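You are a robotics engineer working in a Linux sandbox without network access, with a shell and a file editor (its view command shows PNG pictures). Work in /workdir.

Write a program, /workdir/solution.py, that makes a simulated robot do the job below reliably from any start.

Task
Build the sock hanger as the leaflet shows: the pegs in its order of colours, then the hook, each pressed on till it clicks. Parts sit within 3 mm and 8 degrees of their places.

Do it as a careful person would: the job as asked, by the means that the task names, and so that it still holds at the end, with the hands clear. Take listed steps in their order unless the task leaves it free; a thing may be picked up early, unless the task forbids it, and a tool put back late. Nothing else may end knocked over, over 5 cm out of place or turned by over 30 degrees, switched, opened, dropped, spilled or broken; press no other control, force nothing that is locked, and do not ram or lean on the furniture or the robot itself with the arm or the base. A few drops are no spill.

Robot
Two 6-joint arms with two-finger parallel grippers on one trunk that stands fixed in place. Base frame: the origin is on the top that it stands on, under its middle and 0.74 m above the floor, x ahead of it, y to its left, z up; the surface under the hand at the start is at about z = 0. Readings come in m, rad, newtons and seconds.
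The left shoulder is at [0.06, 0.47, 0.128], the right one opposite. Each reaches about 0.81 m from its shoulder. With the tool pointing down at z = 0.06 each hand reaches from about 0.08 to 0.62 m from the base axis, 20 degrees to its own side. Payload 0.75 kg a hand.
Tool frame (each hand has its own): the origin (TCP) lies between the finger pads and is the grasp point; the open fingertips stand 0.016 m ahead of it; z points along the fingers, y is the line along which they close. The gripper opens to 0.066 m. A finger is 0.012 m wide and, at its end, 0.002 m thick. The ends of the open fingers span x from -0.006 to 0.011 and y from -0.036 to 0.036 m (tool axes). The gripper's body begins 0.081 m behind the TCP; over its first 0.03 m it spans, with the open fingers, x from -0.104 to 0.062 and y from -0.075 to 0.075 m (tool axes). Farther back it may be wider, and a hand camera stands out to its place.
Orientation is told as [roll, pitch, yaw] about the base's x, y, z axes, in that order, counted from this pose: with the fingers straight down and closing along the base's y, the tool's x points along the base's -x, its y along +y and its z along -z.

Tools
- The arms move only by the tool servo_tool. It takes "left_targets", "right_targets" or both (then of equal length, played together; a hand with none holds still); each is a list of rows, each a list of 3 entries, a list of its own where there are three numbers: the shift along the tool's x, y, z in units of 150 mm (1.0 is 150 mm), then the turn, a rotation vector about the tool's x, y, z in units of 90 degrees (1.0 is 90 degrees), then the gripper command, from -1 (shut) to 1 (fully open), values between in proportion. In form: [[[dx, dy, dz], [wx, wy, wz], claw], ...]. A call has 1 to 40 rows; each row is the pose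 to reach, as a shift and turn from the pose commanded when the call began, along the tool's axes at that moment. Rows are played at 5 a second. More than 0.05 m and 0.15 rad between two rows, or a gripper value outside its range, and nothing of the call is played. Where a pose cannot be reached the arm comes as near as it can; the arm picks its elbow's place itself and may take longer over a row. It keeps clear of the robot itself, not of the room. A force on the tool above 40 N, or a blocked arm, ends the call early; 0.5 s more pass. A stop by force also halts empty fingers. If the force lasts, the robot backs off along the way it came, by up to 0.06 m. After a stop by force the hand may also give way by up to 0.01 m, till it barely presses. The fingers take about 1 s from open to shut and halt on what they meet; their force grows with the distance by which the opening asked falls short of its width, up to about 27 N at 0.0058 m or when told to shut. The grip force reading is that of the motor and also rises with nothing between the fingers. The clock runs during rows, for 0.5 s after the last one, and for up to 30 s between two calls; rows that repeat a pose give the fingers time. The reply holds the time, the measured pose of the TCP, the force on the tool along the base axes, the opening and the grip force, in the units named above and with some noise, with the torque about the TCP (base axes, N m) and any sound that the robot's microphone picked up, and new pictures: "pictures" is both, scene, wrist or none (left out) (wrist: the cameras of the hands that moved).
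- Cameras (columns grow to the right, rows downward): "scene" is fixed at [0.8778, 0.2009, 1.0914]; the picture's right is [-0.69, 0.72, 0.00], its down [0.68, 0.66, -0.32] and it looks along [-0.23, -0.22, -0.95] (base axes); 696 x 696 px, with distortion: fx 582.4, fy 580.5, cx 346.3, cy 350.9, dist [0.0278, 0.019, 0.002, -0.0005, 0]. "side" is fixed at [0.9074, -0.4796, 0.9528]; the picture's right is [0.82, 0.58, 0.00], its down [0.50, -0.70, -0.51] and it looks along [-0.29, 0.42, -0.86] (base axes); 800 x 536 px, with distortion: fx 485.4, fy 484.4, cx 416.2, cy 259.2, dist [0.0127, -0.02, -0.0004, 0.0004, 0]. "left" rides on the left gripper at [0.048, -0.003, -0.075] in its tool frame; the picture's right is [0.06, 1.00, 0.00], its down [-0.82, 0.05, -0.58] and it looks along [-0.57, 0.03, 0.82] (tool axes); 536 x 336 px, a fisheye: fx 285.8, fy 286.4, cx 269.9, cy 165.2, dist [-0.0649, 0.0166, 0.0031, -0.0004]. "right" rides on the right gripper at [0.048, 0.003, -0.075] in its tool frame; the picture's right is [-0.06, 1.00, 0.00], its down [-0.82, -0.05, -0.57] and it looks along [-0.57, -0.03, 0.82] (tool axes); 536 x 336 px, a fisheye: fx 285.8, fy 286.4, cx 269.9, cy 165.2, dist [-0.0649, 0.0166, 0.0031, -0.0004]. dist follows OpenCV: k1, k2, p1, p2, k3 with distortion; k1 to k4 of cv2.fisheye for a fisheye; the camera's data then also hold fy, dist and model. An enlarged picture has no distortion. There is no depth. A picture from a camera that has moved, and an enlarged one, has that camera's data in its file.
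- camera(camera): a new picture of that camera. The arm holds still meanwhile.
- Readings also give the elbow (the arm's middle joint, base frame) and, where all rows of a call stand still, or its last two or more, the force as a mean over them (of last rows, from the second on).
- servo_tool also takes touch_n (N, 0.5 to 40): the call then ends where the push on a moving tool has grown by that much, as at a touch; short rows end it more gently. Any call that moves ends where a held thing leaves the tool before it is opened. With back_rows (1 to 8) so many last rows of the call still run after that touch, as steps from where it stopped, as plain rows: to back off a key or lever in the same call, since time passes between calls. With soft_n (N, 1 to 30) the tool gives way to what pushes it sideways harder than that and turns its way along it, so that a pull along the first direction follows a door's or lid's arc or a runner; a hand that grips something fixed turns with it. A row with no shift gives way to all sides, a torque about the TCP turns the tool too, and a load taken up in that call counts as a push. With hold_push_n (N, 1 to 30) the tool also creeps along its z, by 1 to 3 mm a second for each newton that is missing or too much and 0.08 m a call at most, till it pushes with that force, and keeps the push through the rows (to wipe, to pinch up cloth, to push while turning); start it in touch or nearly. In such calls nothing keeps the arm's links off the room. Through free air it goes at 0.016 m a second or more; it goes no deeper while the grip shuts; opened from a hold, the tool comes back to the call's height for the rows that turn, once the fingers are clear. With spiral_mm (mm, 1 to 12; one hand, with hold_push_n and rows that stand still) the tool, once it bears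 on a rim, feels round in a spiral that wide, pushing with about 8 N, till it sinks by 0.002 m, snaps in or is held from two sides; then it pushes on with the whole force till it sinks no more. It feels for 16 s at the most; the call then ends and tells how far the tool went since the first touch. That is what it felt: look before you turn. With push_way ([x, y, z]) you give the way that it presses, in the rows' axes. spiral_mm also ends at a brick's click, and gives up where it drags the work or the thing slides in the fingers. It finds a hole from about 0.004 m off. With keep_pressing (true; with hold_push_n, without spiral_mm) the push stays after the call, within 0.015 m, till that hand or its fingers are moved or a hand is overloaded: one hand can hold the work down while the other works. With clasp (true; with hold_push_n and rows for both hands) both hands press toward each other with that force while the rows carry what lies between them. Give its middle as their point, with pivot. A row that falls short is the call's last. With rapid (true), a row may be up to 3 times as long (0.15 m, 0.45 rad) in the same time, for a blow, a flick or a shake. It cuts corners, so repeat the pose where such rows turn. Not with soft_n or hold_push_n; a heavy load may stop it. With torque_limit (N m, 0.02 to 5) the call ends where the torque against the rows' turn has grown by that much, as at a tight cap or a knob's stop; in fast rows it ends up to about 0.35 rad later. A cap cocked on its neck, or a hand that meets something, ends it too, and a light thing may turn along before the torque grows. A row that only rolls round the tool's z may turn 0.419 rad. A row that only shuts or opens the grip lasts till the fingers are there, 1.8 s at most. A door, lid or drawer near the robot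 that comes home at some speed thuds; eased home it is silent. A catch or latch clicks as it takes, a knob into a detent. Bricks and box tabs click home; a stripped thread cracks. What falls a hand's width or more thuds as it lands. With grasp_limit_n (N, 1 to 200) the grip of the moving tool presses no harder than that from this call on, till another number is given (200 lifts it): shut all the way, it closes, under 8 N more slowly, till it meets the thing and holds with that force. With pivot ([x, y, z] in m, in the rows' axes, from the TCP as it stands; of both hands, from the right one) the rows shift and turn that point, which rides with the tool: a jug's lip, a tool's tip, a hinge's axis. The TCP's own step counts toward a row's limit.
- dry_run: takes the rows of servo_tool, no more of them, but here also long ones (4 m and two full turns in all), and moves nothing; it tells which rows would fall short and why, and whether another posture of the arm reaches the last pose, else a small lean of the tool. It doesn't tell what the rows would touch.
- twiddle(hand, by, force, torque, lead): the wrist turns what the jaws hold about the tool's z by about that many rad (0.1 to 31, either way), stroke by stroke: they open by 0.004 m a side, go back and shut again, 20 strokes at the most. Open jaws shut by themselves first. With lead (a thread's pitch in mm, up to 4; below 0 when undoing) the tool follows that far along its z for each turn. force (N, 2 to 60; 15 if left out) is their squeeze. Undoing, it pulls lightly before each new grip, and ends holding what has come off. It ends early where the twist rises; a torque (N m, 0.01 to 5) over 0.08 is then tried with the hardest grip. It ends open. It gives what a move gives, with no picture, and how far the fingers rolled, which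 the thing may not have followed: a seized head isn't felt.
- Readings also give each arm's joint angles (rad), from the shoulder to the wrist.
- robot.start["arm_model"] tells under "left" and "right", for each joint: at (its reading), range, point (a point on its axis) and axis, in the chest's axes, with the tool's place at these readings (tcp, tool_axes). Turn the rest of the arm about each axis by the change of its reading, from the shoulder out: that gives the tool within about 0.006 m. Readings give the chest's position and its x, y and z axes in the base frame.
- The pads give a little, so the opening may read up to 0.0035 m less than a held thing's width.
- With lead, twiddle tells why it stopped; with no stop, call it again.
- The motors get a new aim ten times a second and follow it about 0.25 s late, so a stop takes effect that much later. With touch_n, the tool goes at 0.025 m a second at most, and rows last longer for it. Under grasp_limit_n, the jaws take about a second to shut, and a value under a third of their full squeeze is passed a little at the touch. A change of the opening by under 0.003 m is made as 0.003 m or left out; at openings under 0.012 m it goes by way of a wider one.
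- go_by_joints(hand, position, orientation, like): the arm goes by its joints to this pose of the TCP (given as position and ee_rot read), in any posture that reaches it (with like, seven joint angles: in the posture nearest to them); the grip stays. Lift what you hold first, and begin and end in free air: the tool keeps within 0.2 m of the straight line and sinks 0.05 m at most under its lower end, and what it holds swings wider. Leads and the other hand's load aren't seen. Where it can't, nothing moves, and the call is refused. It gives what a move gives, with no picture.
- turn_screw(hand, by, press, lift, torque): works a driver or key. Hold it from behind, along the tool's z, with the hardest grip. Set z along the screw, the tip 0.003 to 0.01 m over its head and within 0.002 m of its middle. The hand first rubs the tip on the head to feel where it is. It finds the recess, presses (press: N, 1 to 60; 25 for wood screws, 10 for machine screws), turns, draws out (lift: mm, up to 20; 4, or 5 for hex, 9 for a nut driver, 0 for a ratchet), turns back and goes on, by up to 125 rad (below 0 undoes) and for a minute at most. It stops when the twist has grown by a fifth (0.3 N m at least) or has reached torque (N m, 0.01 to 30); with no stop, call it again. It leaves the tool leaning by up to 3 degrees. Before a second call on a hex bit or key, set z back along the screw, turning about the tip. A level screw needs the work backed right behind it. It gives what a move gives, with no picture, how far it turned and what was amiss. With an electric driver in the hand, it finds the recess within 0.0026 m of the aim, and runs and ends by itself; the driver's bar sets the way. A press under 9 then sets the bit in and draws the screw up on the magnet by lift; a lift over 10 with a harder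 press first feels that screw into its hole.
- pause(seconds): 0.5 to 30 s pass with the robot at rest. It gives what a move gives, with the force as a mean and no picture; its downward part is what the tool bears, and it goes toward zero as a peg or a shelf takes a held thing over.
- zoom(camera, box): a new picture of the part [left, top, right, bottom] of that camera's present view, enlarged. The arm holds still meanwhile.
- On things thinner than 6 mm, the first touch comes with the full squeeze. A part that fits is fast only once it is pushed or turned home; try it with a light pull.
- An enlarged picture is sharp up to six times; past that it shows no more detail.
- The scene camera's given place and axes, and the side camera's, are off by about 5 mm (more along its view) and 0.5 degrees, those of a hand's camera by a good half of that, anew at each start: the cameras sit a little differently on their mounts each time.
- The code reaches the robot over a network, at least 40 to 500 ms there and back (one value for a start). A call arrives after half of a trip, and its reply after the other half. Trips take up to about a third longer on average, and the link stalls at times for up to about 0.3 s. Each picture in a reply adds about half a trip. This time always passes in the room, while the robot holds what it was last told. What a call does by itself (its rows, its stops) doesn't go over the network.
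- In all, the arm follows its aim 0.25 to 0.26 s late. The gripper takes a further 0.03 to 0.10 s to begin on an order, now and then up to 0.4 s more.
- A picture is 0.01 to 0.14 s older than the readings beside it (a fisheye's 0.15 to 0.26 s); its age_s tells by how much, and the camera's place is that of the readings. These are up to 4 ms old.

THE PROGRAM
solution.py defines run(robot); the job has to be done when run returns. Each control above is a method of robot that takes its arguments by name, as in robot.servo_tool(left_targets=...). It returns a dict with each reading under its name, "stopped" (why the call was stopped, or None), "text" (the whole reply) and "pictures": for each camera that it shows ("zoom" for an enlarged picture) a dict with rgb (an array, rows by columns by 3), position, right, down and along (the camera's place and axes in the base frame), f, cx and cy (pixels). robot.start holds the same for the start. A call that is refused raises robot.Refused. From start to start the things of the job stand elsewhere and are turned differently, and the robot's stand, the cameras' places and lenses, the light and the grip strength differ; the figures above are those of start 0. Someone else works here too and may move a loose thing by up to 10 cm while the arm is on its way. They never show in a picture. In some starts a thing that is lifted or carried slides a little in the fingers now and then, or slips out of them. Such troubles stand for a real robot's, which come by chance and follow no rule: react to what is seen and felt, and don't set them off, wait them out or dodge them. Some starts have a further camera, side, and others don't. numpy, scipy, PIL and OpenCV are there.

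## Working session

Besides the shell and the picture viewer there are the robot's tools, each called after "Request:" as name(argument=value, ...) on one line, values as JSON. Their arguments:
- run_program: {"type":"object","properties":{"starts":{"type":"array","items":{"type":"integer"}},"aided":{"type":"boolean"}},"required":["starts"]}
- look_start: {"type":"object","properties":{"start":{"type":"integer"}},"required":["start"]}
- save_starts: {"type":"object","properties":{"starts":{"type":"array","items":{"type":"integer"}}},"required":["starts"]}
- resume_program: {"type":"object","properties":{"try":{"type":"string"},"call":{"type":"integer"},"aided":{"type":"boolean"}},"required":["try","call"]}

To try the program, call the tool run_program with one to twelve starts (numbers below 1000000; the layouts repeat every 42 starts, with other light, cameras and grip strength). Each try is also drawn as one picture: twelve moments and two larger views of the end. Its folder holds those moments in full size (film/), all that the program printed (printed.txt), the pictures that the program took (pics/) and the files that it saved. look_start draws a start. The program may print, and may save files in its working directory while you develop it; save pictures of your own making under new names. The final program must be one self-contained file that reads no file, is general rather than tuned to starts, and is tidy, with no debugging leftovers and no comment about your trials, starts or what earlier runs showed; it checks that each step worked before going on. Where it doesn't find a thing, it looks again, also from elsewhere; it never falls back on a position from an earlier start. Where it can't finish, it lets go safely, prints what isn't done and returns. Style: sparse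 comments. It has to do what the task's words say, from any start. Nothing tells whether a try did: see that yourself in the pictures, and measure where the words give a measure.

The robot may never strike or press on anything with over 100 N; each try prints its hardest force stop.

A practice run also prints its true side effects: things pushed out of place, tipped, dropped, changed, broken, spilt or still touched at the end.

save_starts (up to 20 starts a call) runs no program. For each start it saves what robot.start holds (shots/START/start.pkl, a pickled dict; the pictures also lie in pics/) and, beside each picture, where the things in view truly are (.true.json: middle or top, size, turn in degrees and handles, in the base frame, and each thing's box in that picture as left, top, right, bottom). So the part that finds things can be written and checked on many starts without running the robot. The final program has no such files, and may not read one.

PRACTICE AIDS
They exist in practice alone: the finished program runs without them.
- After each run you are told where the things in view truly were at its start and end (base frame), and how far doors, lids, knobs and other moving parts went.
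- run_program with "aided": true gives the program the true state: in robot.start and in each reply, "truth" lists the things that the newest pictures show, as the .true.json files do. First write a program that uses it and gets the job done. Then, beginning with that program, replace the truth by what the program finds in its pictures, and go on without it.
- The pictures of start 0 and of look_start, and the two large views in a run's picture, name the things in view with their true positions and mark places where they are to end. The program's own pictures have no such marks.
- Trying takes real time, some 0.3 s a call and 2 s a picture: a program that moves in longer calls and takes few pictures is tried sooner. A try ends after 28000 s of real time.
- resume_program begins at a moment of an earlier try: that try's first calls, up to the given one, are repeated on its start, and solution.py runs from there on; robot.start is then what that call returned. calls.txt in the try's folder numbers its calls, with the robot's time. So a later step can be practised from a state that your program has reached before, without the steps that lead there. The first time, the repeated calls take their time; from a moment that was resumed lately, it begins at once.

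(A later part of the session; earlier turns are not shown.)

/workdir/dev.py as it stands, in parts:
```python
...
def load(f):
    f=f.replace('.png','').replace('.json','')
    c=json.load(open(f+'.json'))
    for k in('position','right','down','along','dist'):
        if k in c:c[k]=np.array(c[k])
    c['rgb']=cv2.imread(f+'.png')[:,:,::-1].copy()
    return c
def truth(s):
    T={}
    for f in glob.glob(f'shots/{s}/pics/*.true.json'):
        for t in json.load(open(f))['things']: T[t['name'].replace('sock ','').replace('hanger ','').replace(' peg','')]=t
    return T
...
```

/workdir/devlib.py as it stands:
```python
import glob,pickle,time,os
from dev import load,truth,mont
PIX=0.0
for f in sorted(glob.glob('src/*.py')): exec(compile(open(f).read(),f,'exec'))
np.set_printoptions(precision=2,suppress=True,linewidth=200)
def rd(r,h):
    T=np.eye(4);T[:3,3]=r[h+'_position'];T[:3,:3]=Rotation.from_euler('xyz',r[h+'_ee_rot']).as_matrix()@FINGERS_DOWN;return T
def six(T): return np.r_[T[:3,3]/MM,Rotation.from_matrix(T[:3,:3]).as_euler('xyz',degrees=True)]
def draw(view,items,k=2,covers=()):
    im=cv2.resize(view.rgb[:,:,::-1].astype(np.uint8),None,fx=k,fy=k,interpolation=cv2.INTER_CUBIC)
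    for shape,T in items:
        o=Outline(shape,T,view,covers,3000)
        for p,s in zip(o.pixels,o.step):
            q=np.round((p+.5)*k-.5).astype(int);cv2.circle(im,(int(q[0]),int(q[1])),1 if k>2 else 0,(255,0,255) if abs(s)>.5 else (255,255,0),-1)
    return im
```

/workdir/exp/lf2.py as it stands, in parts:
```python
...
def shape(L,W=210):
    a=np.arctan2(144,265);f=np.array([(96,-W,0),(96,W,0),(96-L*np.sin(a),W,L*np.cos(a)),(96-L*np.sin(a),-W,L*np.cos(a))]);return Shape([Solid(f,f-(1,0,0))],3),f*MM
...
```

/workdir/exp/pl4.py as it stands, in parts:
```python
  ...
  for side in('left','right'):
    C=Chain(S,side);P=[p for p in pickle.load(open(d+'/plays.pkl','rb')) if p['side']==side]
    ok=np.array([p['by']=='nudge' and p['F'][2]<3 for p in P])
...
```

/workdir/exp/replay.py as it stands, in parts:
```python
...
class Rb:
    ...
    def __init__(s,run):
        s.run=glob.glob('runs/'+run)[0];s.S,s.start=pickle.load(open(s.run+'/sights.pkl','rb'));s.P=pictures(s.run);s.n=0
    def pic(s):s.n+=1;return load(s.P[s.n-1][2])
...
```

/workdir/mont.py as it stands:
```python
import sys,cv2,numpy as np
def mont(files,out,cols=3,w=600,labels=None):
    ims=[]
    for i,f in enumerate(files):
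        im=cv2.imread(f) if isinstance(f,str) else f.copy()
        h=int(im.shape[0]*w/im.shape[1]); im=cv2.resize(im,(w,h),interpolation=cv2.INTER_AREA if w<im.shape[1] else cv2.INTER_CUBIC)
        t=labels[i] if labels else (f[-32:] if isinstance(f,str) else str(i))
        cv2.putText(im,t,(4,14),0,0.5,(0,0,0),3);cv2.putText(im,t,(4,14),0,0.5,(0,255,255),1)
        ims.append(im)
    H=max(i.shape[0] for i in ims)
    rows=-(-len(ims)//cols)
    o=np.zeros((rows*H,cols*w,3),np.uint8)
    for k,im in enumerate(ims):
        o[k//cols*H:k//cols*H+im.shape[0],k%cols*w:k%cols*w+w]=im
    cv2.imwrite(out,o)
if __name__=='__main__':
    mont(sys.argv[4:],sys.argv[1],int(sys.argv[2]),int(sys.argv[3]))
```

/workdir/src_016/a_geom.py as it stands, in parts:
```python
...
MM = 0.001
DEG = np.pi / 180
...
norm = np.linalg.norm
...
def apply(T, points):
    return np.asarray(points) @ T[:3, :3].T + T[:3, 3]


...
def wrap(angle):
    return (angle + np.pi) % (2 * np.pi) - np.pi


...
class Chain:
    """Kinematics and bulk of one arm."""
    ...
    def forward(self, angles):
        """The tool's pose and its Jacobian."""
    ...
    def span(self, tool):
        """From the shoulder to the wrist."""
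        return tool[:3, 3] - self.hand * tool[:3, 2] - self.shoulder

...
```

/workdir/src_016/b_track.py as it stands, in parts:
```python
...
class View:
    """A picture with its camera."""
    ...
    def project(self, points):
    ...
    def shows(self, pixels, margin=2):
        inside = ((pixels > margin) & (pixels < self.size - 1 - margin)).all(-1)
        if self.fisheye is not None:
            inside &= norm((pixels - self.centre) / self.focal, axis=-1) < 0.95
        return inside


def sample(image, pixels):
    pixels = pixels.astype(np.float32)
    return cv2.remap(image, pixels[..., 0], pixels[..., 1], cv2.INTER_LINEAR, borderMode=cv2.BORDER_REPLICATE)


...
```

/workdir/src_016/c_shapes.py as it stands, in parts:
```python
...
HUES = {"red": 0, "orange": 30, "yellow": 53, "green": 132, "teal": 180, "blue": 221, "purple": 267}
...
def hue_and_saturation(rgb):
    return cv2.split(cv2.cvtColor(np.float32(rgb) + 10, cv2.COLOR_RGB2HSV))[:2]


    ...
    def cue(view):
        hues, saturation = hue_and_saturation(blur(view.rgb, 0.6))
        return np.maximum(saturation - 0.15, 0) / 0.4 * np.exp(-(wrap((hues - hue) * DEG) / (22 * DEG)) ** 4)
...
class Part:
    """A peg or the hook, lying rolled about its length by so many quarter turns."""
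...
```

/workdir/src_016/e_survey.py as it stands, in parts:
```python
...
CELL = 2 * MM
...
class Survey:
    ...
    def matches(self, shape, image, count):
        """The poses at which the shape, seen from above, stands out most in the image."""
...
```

Request:
save_starts(starts=[5020,5021,5022,5023,5024,5025,5026,5027,5028,5029,5030,5031,5032,5033,5034,5035,5036,5037,5038,5039])

```text
shots/5020: start.pkl, pics/000_scene.true.json, pics/000_right.true.json, pics/000_left.true.json, pics/000_side.true.json
shots/5021: start.pkl, pics/000_scene.true.json, pics/000_right.true.json, pics/000_left.true.json, pics/000_side.true.json
shots/5022: start.pkl, pics/000_scene.true.json, pics/000_right.true.json, pics/000_left.true.json, pics/000_side.true.json
shots/5023: start.pkl, pics/000_scene.true.json, pics/000_right.true.json, pics/000_left.true.json, pics/000_side.true.json
shots/5024: start.pkl, pics/000_scene.true.json, pics/000_right.true.json, pics/000_left.true.json, pics/000_side.true.json
shots/5025: start.pkl, pics/000_scene.true.json, pics/000_right.true.json, pics/000_left.true.json, pics/000_side.true.json
shots/5026: start.pkl, pics/000_scene.true.json, pics/000_right.true.json, pics/000_left.true.json, pics/000_side.true.json
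shots/5027: start.pkl, pics/000_scene.true.json, pics/000_right.true.json, pics/000_left.true.json, pics/000_side.true.json
shots/5028: start.pkl, pics/000_scene.true.json, pics/000_right.true.json, pics/000_left.true.json, pics/000_side.true.json
shots/5029: start.pkl, pics/000_scene.true.json, pics/000_right.true.json, pics/000_left.true.json, pics/000_side.true.json
shots/5030: start.pkl, pics/000_scene.true.json, pics/000_right.true.json, pics/000_left.true.json, pics/000_side.true.json
shots/5031: start.pkl, pics/000_scene.true.json, pics/000_right.true.json, pics/000_left.true.json, pics/000_side.true.json
shots/5032: start.pkl, pics/000_scene.true.json, pics/000_right.true.json, pics/000_left.true.json, pics/000_side.true.json
shots/5033: start.pkl, pics/000_scene.true.json, pics/000_right.true.json, pics/000_left.true.json, pics/000_side.true.json
shots/5034: start.pkl, pics/000_scene.true.json, pics/000_right.true.json, pics/000_left.true.json, pics/000_side.true.json
shots/5035: start.pkl, pics/000_scene.true.json, pics/000_right.true.json, pics/000_left.true.json, pics/000_side.true.json
shots/5036: start.pkl, pics/000_scene.true.json, pics/000_right.true.json, pics/000_left.true.json, pics/000_side.true.json
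shots/5037: start.pkl, pics/000_scene.true.json, pics/000_right.true.json, pics/000_left.true.json, pics/000_side.true.json
shots/5038: start.pkl, pics/000_scene.true.json, pics/000_right.true.json, pics/000_left.true.json, pics/000_side.true.json
shots/5039: start.pkl, pics/000_scene.true.json, pics/000_right.true.json, pics/000_left.true.json, pics/000_side.true.json
```

Request:
save_starts(starts=[5040,5041,5042,5043,5044,5045,5046,5047,5048,5049,5050,5051,5052,5053,5054,5055,5056,5057,5058,5059])

```text
shots/5040: start.pkl, pics/000_scene.true.json, pics/000_right.true.json, pics/000_left.true.json, pics/000_side.true.json
shots/5041: start.pkl, pics/000_scene.true.json, pics/000_right.true.json, pics/000_left.true.json, pics/000_side.true.json
shots/5042: start.pkl, pics/000_scene.true.json, pics/000_right.true.json, pics/000_left.true.json, pics/000_side.true.json
shots/5043: start.pkl, pics/000_scene.true.json, pics/000_right.true.json, pics/000_left.true.json, pics/000_side.true.json
shots/5044: start.pkl, pics/000_scene.true.json, pics/000_right.true.json, pics/000_left.true.json, pics/000_side.true.json
shots/5045: start.pkl, pics/000_scene.true.json, pics/000_right.true.json, pics/000_left.true.json, pics/000_side.true.json
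shots/5046: start.pkl, pics/000_scene.true.json, pics/000_right.true.json, pics/000_left.true.json, pics/000_side.true.json
shots/5047: start.pkl, pics/000_scene.true.json, pics/000_right.true.json, pics/000_left.true.json, pics/000_side.true.json
shots/5048: start.pkl, pics/000_scene.true.json, pics/000_right.true.json, pics/000_left.true.json, pics/000_side.true.json
shots/5049: start.pkl, pics/000_scene.true.json, pics/000_right.true.json, pics/000_left.true.json, pics/000_side.true.json
shots/5050: start.pkl, pics/000_scene.true.json, pics/000_right.true.json, pics/000_left.true.json, pics/000_side.true.json
shots/5051: start.pkl, pics/000_scene.true.json, pics/000_right.true.json, pics/000_left.true.json, pics/000_side.true.json
shots/5052: start.pkl, pics/000_scene.true.json, pics/000_right.true.json, pics/000_left.true.json, pics/000_side.true.json
shots/5053: start.pkl, pics/000_scene.true.json, pics/000_right.true.json, pics/000_left.true.json, pics/000_side.true.json
shots/5054: start.pkl, pics/000_scene.true.json, pics/000_right.true.json, pics/000_left.true.json, pics/000_side.true.json
shots/5055: start.pkl, pics/000_scene.true.json, pics/000_right.true.json, pics/000_left.true.json, pics/000_side.true.json
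shots/5056: start.pkl, pics/000_scene.true.json, pics/000_right.true.json, pics/000_left.true.json, pics/000_side.true.json
shots/5057: start.pkl, pics/000_scene.true.json, pics/000_right.true.json, pics/000_left.true.json, pics/000_side.true.json
shots/5058: start.pkl, pics/000_scene.true.json, pics/000_right.true.json, pics/000_left.true.json, pics/000_side.true.json
shots/5059: start.pkl, pics/000_scene.true.json, pics/000_right.true.json, pics/000_left.true.json, pics/000_side.true.json
```

```bash
cd /workdir; cat dev.py; cat > exp/hues.py <<'E'
from devlib import *
import json
rows={}
tiles={}
for d in sorted(glob.glob('shots/*'),key=lambda s:int(s[6:])):
    st=pickle.load(open(d+'/start.pkl','rb'))
    for cam in('scene','side'):
        if cam not in st['pictures']:print(d,'no',cam);continue
        rgb=st['pictures'][cam]['rgb']
        for t in json.load(open(d+'/pics/000_%s.true.json'%cam))['things']:
            if 'peg' not in t['name']:continue
            l,tp,r,b=t['box'];c=t['name'].split()[0]
            crop=rgb[max(tp,0):b,max(l,0):r].astype(np.float32)
            if crop.size<300:continue
            h,s=hue_and_saturation(crop)
            dh=wrap((h-HUES[c])*DEG)/DEG
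            m=(abs(dh)<35)&(s>0.2)
            if m.sum()<90:continue
            m&=s>=np.sort(s[m])[-90]*0.9
            rows.setdefault((cam,c),[]).append((np.median(dh[m]),np.median(s[m]),np.median(crop.max(2)[m]),int(d[6:])))
for k,v in rows.items():
    v=np.array(v);o=np.argsort(v[:,0])
    print(k,len(v),'dh',np.percentile(v[:,0],[0,3,50,97,100]).round(0),v[o[[0,-1]],3],'sat',np.percentile(v[:,1],[0,3,50]).round(2),v[v[:,1].argmin(),3],'val',np.percentile(v[:,2],[0,50,100]))
E
./py exp/hues.py
```

```text
import json,cv2,numpy as np,glob,pickle
from mont import mont
def load(f):
    f=f.replace('.png','').replace('.json','')
    c=json.load(open(f+'.json'))
    for k in('position','right','down','along','dist'):
        if k in c:c[k]=np.array(c[k])
    c['rgb']=cv2.imread(f+'.png')[:,:,::-1].copy()
    return c
def truth(s):
    T={}
    for f in glob.glob(f'shots/{s}/pics/*.true.json'):
        for t in json.load(open(f))['things']: T[t['name'].replace('sock ','').replace('hanger ','').replace(' peg','')]=t
    return T
def proj(c,P):
    d=P-c['position']; R=np.array([c['right'],c['down'],c['along']])
    q=d@R.T; x,y=q[...,0]/q[...,2],q[...,1]/q[...,2]
    return np.stack([c['cx']+c['f']*x,c['cy']+c.get('fy',c['f'])*y],-1)
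def grid(c,o,yaw,z,xr,yr,res,step=0.005):
    xs=np.arange(xr[0],xr[1],res);ys=np.arange(yr[1],yr[0],-res)
    X,Y=np.meshgrid(xs,ys);a=np.radians(yaw)
    P=np.stack([o[0]+X*np.cos(a)-Y*np.sin(a),o[1]+X*np.sin(a)+Y*np.cos(a),0*X+z],-1)
    u=proj(c,P).astype(np.float32)
    im=cv2.remap(c['rgb'][:,:,::-1],u[...,0],u[...,1],cv2.INTER_CUBIC).copy()
    ov=im.copy()
    for x in np.arange(np.ceil(xr[0]/step)*step,xr[1],step):
        i=int(round((x-xr[0])/res));cv2.line(ov,(i,0),(i,len(ys)),(255,255,0),1)
    for y in np.arange(np.ceil(yr[0]/step)*step,yr[1],step):
        i=int(round((yr[1]-y)/res));cv2.line(ov,(0,i),(len(xs),i),(255,255,0),1)
    im=cv2.addWeighted(im,0.75,ov,0.25,0)
    for x in np.arange(np.ceil(xr[0]/step/2)*step*2,xr[1],step*2):cv2.putText(im,'%d'%round(x*1000),(int((x-xr[0])/res),12),0,0.4,(0,0,0),1)
    for y in np.arange(np.ceil(yr[0]/step/2)*step*2,yr[1],step*2):cv2.putText(im,'%d'%round(y*1000),(0,int((yr[1]-y)/res)),0,0.4,(0,0,0),1)
    return imTraceback (most recent call last):
  File "/workdir/exp/hues.py", line 16, in <module>
    dh=wrap((h-HUES[c])*DEG)/DEG
               ~~~~^^^
KeyError: 'hanger'
```

```bash
cd /workdir && sed -i "s/if 'peg' not in t\['name'\]:continue/if t['name'].split()[0] not in HUES or 'peg' not in t['name']:continue/" exp/hues.py && ./py exp/hues.py; cat shots/*/pics/000_scene.true.json | grep -o '"name": "[^"]*"' | sort | uniq -c | sort -rn | head -30
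```

```text
('scene', 'red') 106 dh [-2. -0.  2.  5.  5.] [5039.   16.] sat [0.52 0.59 0.65] 45.0 val [136.  200.  232.5]
('scene', 'orange') 106 dh [-11. -10.  -5.   1.   5.] [5026.   18.] sat [0.42 0.48 0.65] 18.0 val [ 80. 143. 251.]
('scene', 'yellow') 106 dh [-6. -3.  1.  6.  7.] [5036. 5040.] sat [0.47 0.58 0.69] 45.0 val [161. 237. 255.]
('scene', 'green') 106 dh [-18.  -9.  -1.   5.   7.] [   2. 5039.] sat [0.41 0.44 0.53] 5028.0 val [ 85. 157. 205.]
('scene', 'teal') 106 dh [-9. -7.  1.  7.  8.] [  16. 5041.] sat [0.34 0.46 0.62] 5057.0 val [ 61.   91.5 213. ]
('scene', 'blue') 106 dh [-4. -1.  1.  3.  4.] [5040.    8.] sat [0.53 0.56 0.63] 5057.0 val [125.5 190.5 235. ]
('scene', 'purple') 106 dh [-11. -10.  -3.   7.  10.] [  14. 5012.] sat [0.33 0.35 0.46] 5030.0 val [ 60.   146.75 233.  ]
('side', 'red') 106 dh [-2.  0.  3.  6.  6.] [5039. 5047.] sat [0.58 0.6  0.72] 5004.0 val [ 71.   140.25 243.  ]
('side', 'orange') 106 dh [-15. -14.  -7.   1.  27.] [  10. 5004.] sat [0.58 0.6  0.77] 37.0 val [ 71.  156.5 254. ]
('side', 'yellow') 106 dh [-12. -11.  -7.   1.   7.] [   6. 5004.] sat [0.66 0.68 0.82] 5004.0 val [ 99.   181.75 254.  ]
('side', 'green') 106 dh [-20. -13.  -3.   4.  10.] [   6. 5039.] sat [0.49 0.5  0.55] 15.0 val [ 46.  105.5 249. ]
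('side', 'teal') 106 dh [-8. -5.  1.  6.  8.] [   0. 5039.] sat [0.48 0.49 0.69] 5025.0 val [ 37.   108.75 252.  ]
('side', 'blue') 106 dh [-17.  -2.   1.   3.   4.] [5004.    1.] sat [0.52 0.58 0.66] 5004.0 val [102.  154.5 245. ]
('side', 'purple') 106 dh [-12. -10.  -3.   7.  10.] [  29. 5004.] sat [0.36 0.44 0.55] 16.0 val [ 37.  120.  229.5]
    106 "name": "yellow sock peg"
    106 "name": "teal sock peg"
    106 "name": "sock hanger frame"
    106 "name": "red sock peg"
    106 "name": "purple sock peg"
    106 "name": "orange sock peg"
    106 "name": "hanger leaflet"
    106 "name": "hanger hook"
    106 "name": "green sock peg"
    106 "name": "blue sock peg"
    102 "name": "hanger hook tray"
     98 "name": "hanger peg tray"
```

```bash
cd /workdir && cat > exp/t2.py <<'E'
import cv2,json,numpy as np
out=[]
for s,cam in((5004,'side'),(18,'scene'),(2,'scene'),(6,'side'),(5030,'scene'),(5057,'scene'),(10,'side'),(5012,'scene')):
    im=cv2.imread(f'shots/{s}/pics/000_{cam}.png')
    B=np.array([t['box'] for t in json.load(open(f'shots/{s}/pics/000_{cam}.true.json'))['things'] if 'leaflet' not in t['name']])
    l,t=B[:,:2].min(0);r,b=B[:,2:].max(0)
    c=im[max(t,0):b,max(l,0):r];k=min(400/c.shape[1],330/c.shape[0]);c=cv2.resize(c,None,fx=k,fy=k)[:330,:400]
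    o=np.zeros((330,400,3),np.uint8);o[:c.shape[0],:c.shape[1]]=c;cv2.putText(o,f'{s} {cam}',(3,14),0,.5,(255,0,255));out.append(o)
cv2.imwrite('v/p.png',np.vstack([np.hstack(out[:4]),np.hstack(out[4:])]))
E
./py exp/t2.py
```

```text
(no output)
```

View /workdir/v/p.png

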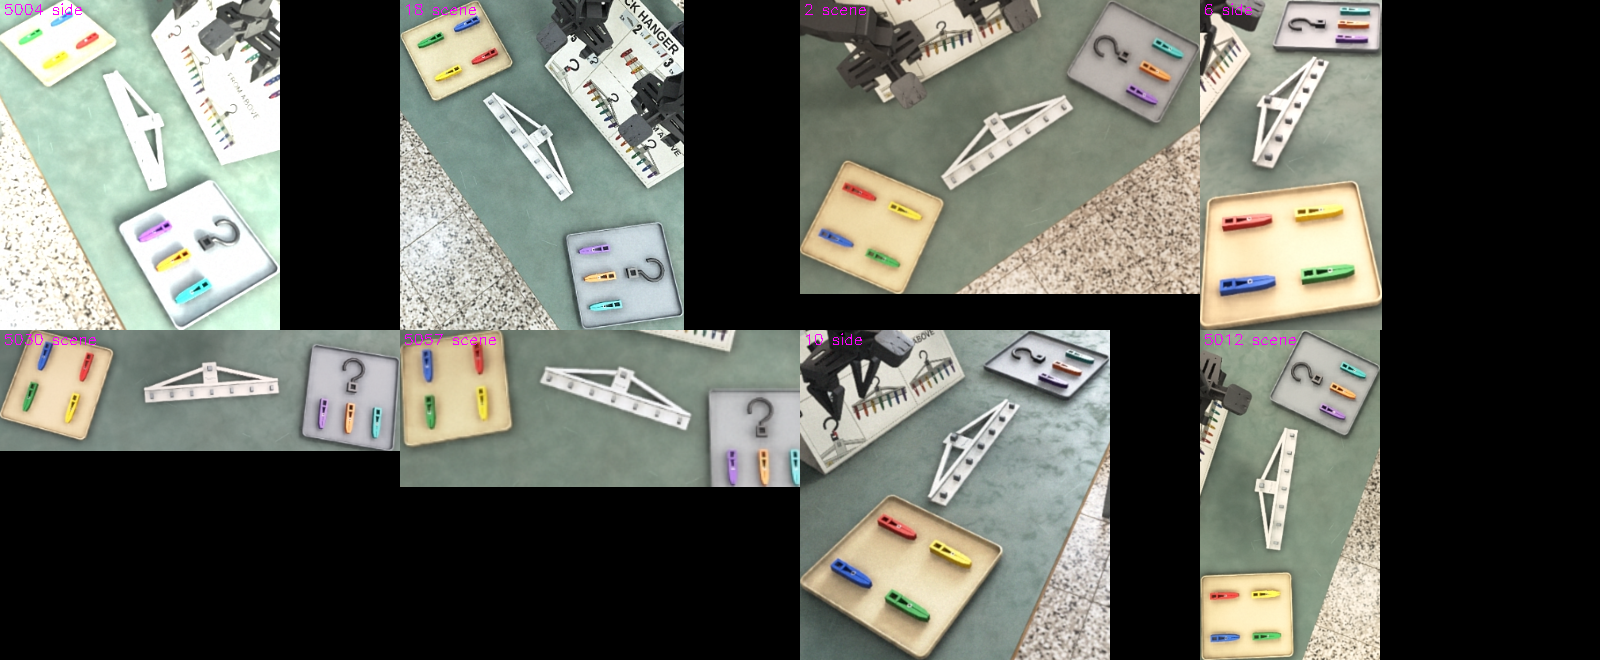

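```bash
cd /workdir && cat > exp/hues2.py <<'E'
from devlib import *
import json
rows={}
parts={c:Part(c) for c in HUES}
jaws = np.array([(x, y, 11) for x in range(22, 33) for y in (-5, 5)]) * MM
for d in sorted(glob.glob('shots/*'),key=lambda s:int(s[6:])):
    st=pickle.load(open(d+'/start.pkl','rb'));tr=truth(d[6:])
    for cam in('scene','side'):
        p=dict(st['pictures'][cam]);K=np.array([[p['f'],0,p['cx']-.5],[0,p['fy'],p['cy']-.5],[0,0,1]])
        p['rgb']=cv2.undistort(p['rgb'],K,np.array(p['dist']))
        v=View(p)
        for c,part in parts.items():
            t=tr[c];G=np.stack(np.meshgrid(np.arange(-.07,.07,CELL)+t['centre'][0],np.arange(-.07,.07,CELL)+t['centre'][1],10*MM),-1)[:,:,0]
            import devlib;devlib.GRID=G
            S=Survey.__new__(Survey);S.view=v;S.pixels=v.project(G);S.table=norm(G[...,:2]-t['centre'][:2],axis=2)<.025
            if not v.shows(S.pixels)[20:50,15:55].all():continue
            l,tp=np.maximum(S.pixels.reshape(-1,2).min(0)-3,0).astype(int);r,b=(S.pixels.reshape(-1,2).max(0)+3).astype(int)
            w=View(p);w.rgb=v.rgb[tp:b,l:r];cue=np.zeros(v.rgb.shape[:2],np.float32);cue[tp:b,l:r]=part.cue(w)
            T=S.matches(part.shape,cue,1)[0]
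            col=np.median(sample(v.rgb,v.project(apply(T,jaws))[None]),1)
            h,s=hue_and_saturation([col])
            rows.setdefault((cam,c),[]).append((wrap((h[0,0]-HUES[c])*DEG)/DEG,s[0,0],col.max(),int(d[6:])))
for k,v in rows.items():
    v=np.array(v);o=np.argsort(v[:,0])
    print(k,len(v),'dh',v[o[[0,1,3,len(o)//2,-4,-2,-1]],0].round(0),v[o[[0,-1]],3],'sat',np.sort(v[:,1])[[0,1,3,50]].round(2),v[v[:,1].argmin(),3])
E
time ./py exp/hues2.py
```

```text
('scene', 'red') 106 dh [-3. -2. -1.  2.  4.  5.  5.] [5039. 5012.] sat [0.46 0.53 0.56 0.61] 45.0
('scene', 'orange') 106 dh [-9. -7. -6. -0.  6.  8. 10.] [5028.   18.] sat [0.3  0.34 0.36 0.51] 11.0
('scene', 'yellow') 106 dh [-4. -3. -3.  2.  6.  7.  8.] [5036.   45.] sat [0.48 0.5  0.52 0.62] 45.0
('scene', 'green') 106 dh [-15. -10.  -9.  -1.   7.   7.   8.] [ 2. 15.] sat [0.37 0.38 0.39 0.48] 5028.0
('scene', 'teal') 106 dh [-13.  -7.  -6.   0.   5.   6.   7.] [  16. 5041.] sat [0.27 0.29 0.32 0.44] 24.0
('scene', 'blue') 106 dh [-5. -3. -2.  1.  3.  4.  5.] [5040. 5057.] sat [0.47 0.49 0.52 0.59] 5057.0
('scene', 'purple') 106 dh [-10.  -9.  -9.  -2.  11.  14.  15.] [5001. 5012.] sat [0.24 0.26 0.28 0.37] 5035.0
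('side', 'red') 106 dh [-4. -2. -1.  2.  4.  5.  5.] [5039. 5012.] sat [0.45 0.48 0.49 0.64] 5008.0
('side', 'orange') 106 dh [-15. -15. -13.  -2.   5.  11.  28.] [  10. 5004.] sat [0.34 0.36 0.42 0.65] 5025.0
('side', 'yellow') 106 dh [-12.  -9.  -8.  -3.   4.   7.   7.] [   6. 5006.] sat [0.47 0.49 0.51 0.71] 5005.0
('side', 'green') 106 dh [-14. -11. -10.  -0.   7.   7.  11.] [   1. 5039.] sat [0.35 0.36 0.4  0.49] 6.0
('side', 'teal') 106 dh [-8. -6. -6.  0.  5.  6.  6.] [   0. 5036.] sat [0.19 0.23 0.28 0.59] 5025.0
('side', 'blue') 106 dh [-17.  -4.  -3.   1.   3.   4.   5.] [5004.   41.] sat [0.5  0.51 0.52 0.62] 5004.0
('side', 'purple') 106 dh [-13. -12.  -9.  -2.  10.  12.  22.] [5001. 5004.] sat [0.11 0.2  0.29 0.47] 5024.0
real	0m47.231s
user	0m47.281s
sys	0m0.751s
```

```bash
cd /workdir && cat > exp/t3.py <<'E'
from devlib import *
for r in sorted(glob.glob('runs/013*')+glob.glob('runs/016*')):
    P=pickle.load(open(r+'/plays.pkl','rb'));S,st=pickle.load(open(r+'/sights.pkl','rb'))
    out=''
    for side in('right','left'):
        C=Chain(st,side)
        Q=[p for p in P if p['side']==side and p['by']=='nudge']
        e=np.array([p['q'][2] for p in Q]);sh=np.array([p['q'][1] for p in Q])
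        d=np.array([norm(C.span(C.forward(p['q'])[0]))-norm(C.span(p['T'])) for p in Q])*1e3
        out+=' | %s elbow min %.2f shoulder max %.2f dspan %s'%(side[0],e.min(),sh.max(),np.percentile(d,[0,50,100]).round(0))
    print(r[5:],out)
print(C.limits.T,C.upper,C.fore,C.hand)
for e in(-.1,0,.1,.2,.3,.4,.5,.6,.7,.8):print(e,round(norm(C.span(C.forward(np.array([0,.5,e,0,1,0]))[0])),4),end='; ')
E
./py exp/t3.py
```

```text
013_start100  | r elbow min 0.71 shoulder max 0.92 dspan [-13.  -6.  -1.] | l elbow min 0.78 shoulder max 0.88 dspan [-10.  -4.  -0.]
013_start102  | r elbow min 0.75 shoulder max 0.95 dspan [-13. -11.  -6.] | l elbow min 0.93 shoulder max 0.87 dspan [-35.  -5.  -2.]
013_start122  | r elbow min 0.48 shoulder max 1.04 dspan [-9. -4. 14.] | l elbow min 0.93 shoulder max 0.82 dspan [-11.  -6.  -2.]
013_start85  | r elbow min 0.51 shoulder max 1.03 dspan [-1.  6.  9.] | l elbow min 0.62 shoulder max 0.97 dspan [-19. -11.   2.]
013_start87  | r elbow min 0.75 shoulder max 0.97 dspan [-7. -2. -0.] | l elbow min 0.63 shoulder max 0.97 dspan [-3.  1.  6.]
013_start88  | r elbow min 0.63 shoulder max 0.95 dspan [-7. -3.  1.] | l elbow min 0.52 shoulder max 1.05 dspan [-11.  -9.   2.]
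013_start89  | r elbow min 0.62 shoulder max 0.99 dspan [-4. -2.  2.] | l elbow min 1.08 shoulder max 0.73 dspan [-1.  2.  6.]
013_start91  | r elbow min 0.76 shoulder max 0.89 dspan [-8. -5. -1.] | l elbow min 0.64 shoulder max 0.98 dspan [ 8. 10. 15.]
013_start93  | r elbow min 0.54 shoulder max 1.04 dspan [-3. -0.  3.] | l elbow min 1.34 shoulder max 0.62 dspan [-6. -4.  4.]
013_start96  | r elbow min 0.64 shoulder max 0.98 dspan [-11.  -7.  -2.] | l elbow min 0.82 shoulder max 0.88 dspan [-13.  -9.  -2.]
013_start98  | r elbow min 0.73 shoulder max 0.91 dspan [-14.  -9.  -6.] | l elbow min 0.69 shoulder max 0.95 dspan [-8. -6. -3.]
013_start99  | r elbow min 0.57 shoulder max 0.99 dspan [-6. -3.  1.] | l elbow min 1.11 shoulder max 0.72 dspan [-38.  -6.  -1.]
016_start10  | r elbow min 0.86 shoulder max 0.87 dspan [-7. -4.  3.] | l elbow min 1.23 shoulder max 0.78 dspan [-1. -0.  0.]
016_start13  | r elbow min 0.71 shoulder max 0.96 dspan [-24.   0.  10.] | l elbow min 0.66 shoulder max 0.95 dspan [-9. -4. 20.]
016_start2  | r elbow min 0.65 shoulder max 0.97 dspan [-3.  6. 63.] | l elbow min 0.65 shoulder max 0.79 dspan [-15.  -7.   0.]
016_start34  | r elbow min 0.67 shoulder max 0.94 dspan [-12.  -4.   9.] | l elbow min 0.24 shoulder max 1.19 dspan [-25.   6.  86.]
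016_start48  | r elbow min 0.54 shoulder max 0.96 dspan [-15.  -2.   1.] | l elbow min 0.19 shoulder max 1.21 dspan [-8. -5. 54.]
016_start60  | r elbow min 0.29 shoulder max 1.18 dspan [-8. -4. 31.] | l elbow min 0.64 shoulder max 0.88 dspan [-2.  5. 26.]
[[-3.02 -1.79  0.06 -3.02 -1.8  -3.02]
 [ 3.02  1.19  3.08  3.02  2.17  3.02]] 0.30582495413631894 0.30004122117435 0.1997438860210865
-0.1 0.5992; 0 0.6029; 0.1 0.6051; 0.2 0.6058; 0.3 0.605; 0.4 0.6027; 0.5 0.5988; 0.6 0.5935; 0.7 0.5867; 0.8 0.5784; 
```

```bash
cd /workdir && cat > exp/t3.py <<'E'
from devlib import *
for r in sorted(glob.glob('runs/013*')):
    S,st=pickle.load(open(r+'/sights.pkl','rb'))
    out=''
    for side in('right','left'):
        E=np.array([s['arm']['error'] for s in S if s['side']==side and s['arm']['has_seen_frame']])
        L=np.array([s['arm']['error'] for s in S if s['side']==side and not s['arm']['has_seen_frame']])
        out+=' | %s shift %s max %.0f turn %s max %.1f loose %.0f %.1f'%(side[0],np.median(E[:,0]*1e3,0).round(0),norm(E[:,0],axis=1).max()*1e3,np.median(E[:,1]/DEG,0).round(1),norm(E[:,1,:2],axis=1).max()/DEG,norm(L[:,0],axis=1).max()*1e3,norm(L[:,1,:2],axis=1).max()/DEG)
    print(r[14:],out)
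E
./py exp/t3.py
```

```text
100  | r shift [ 5. -9. -4.] max 13 turn [-0.2  0.6 -6.6] max 2.0 loose 10 1.4 | l shift [ 5.  4. -2.] max 8 turn [ 0.5  0.8 -4.9] max 2.0 loose 8 1.4
102  | r shift [ 8. -0. -3.] max 12 turn [-2.6  0.8  1. ] max 3.6 loose 10 3.4 | l shift [ 0. 12. -3.] max 14 turn [ 0.7  2.  -1.2] max 2.3 loose 17 7.4
122  | r shift [ 8. -4. -1.] max 12 turn [-0.3 -0.6  1. ] max 1.6 loose 11 1.0 | l shift [ 9.  4. -2.] max 11 turn [ 3.1 -0.  -3.3] max 3.6 loose 12 4.1
85  | r shift [-5. -9. -2.] max 11 turn [ 4.  -0.7 -1.4] max 4.2 loose 15 3.8 | l shift [13. -4. -1.] max 16 turn [ 1.8  0.1 -3.5] max 2.7 loose 15 3.6
87  | r shift [ 0. -5. -4.] max 9 turn [ 2.6  0.8 -0.2] max 3.2 loose 6 3.3 | l shift [ 6. -2. -1.] max 8 turn [ 1.9 -1.8 -2.1] max 3.7 loose 8 3.2
88  | r shift [ 4. -7. -3.] max 10 turn [-2.7 -0.3  3.8] max 2.9 loose 10 2.9 | l shift [11. -4.  1.] max 14 turn [ 2.  -0.6 -0.2] max 2.7 loose 14 3.5
89  | r shift [-1. -6. -4.] max 10 turn [1.8 1.4 2. ] max 2.4 loose 7 2.3 | l shift [ 6. -2. -1.] max 8 turn [-0.6 -2.2  1.8] max 3.1 loose 8 3.3
91  | r shift [15. 17. -2.] max 25 turn [-4.2 -2.6 -2.3] max 6.8 loose 21 5.7 | l shift [-8.  6. -1.] max 10 turn [-0.6 -0.9  2.4] max 1.4 loose 15 2.2
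93  | r shift [-1. -2. -1.] max 6 turn [-2.   0.7  0.8] max 3.0 loose 7 2.8 | l shift [-1.  2. -3.] max 8 turn [-4.4  0.8  4.7] max 4.7 loose 8 4.8
96  | r shift [10. -4. -0.] max 13 turn [-1.3 -1.1 -0.7] max 2.8 loose 11 2.0 | l shift [11.  8. -1.] max 14 turn [-2.6 -1.   1.6] max 3.0 loose 17 3.3
98  | r shift [ 8. -2. -2.] max 9 turn [-2.2  1.3  2.8] max 2.9 loose 9 2.6 | l shift [ 2.  9. -3.] max 11 turn [ 0.2  1.4 -0.7] max 1.6 loose 11 1.6
99  | r shift [ -3. -11.  -5.] max 15 turn [2.3 1.9 0.2] max 3.1 loose 11 2.4 | l shift [ 6. -0. -2.] max 8 turn [ 1.2  0.3 -1.5] max 1.6 loose 46 1.7
```

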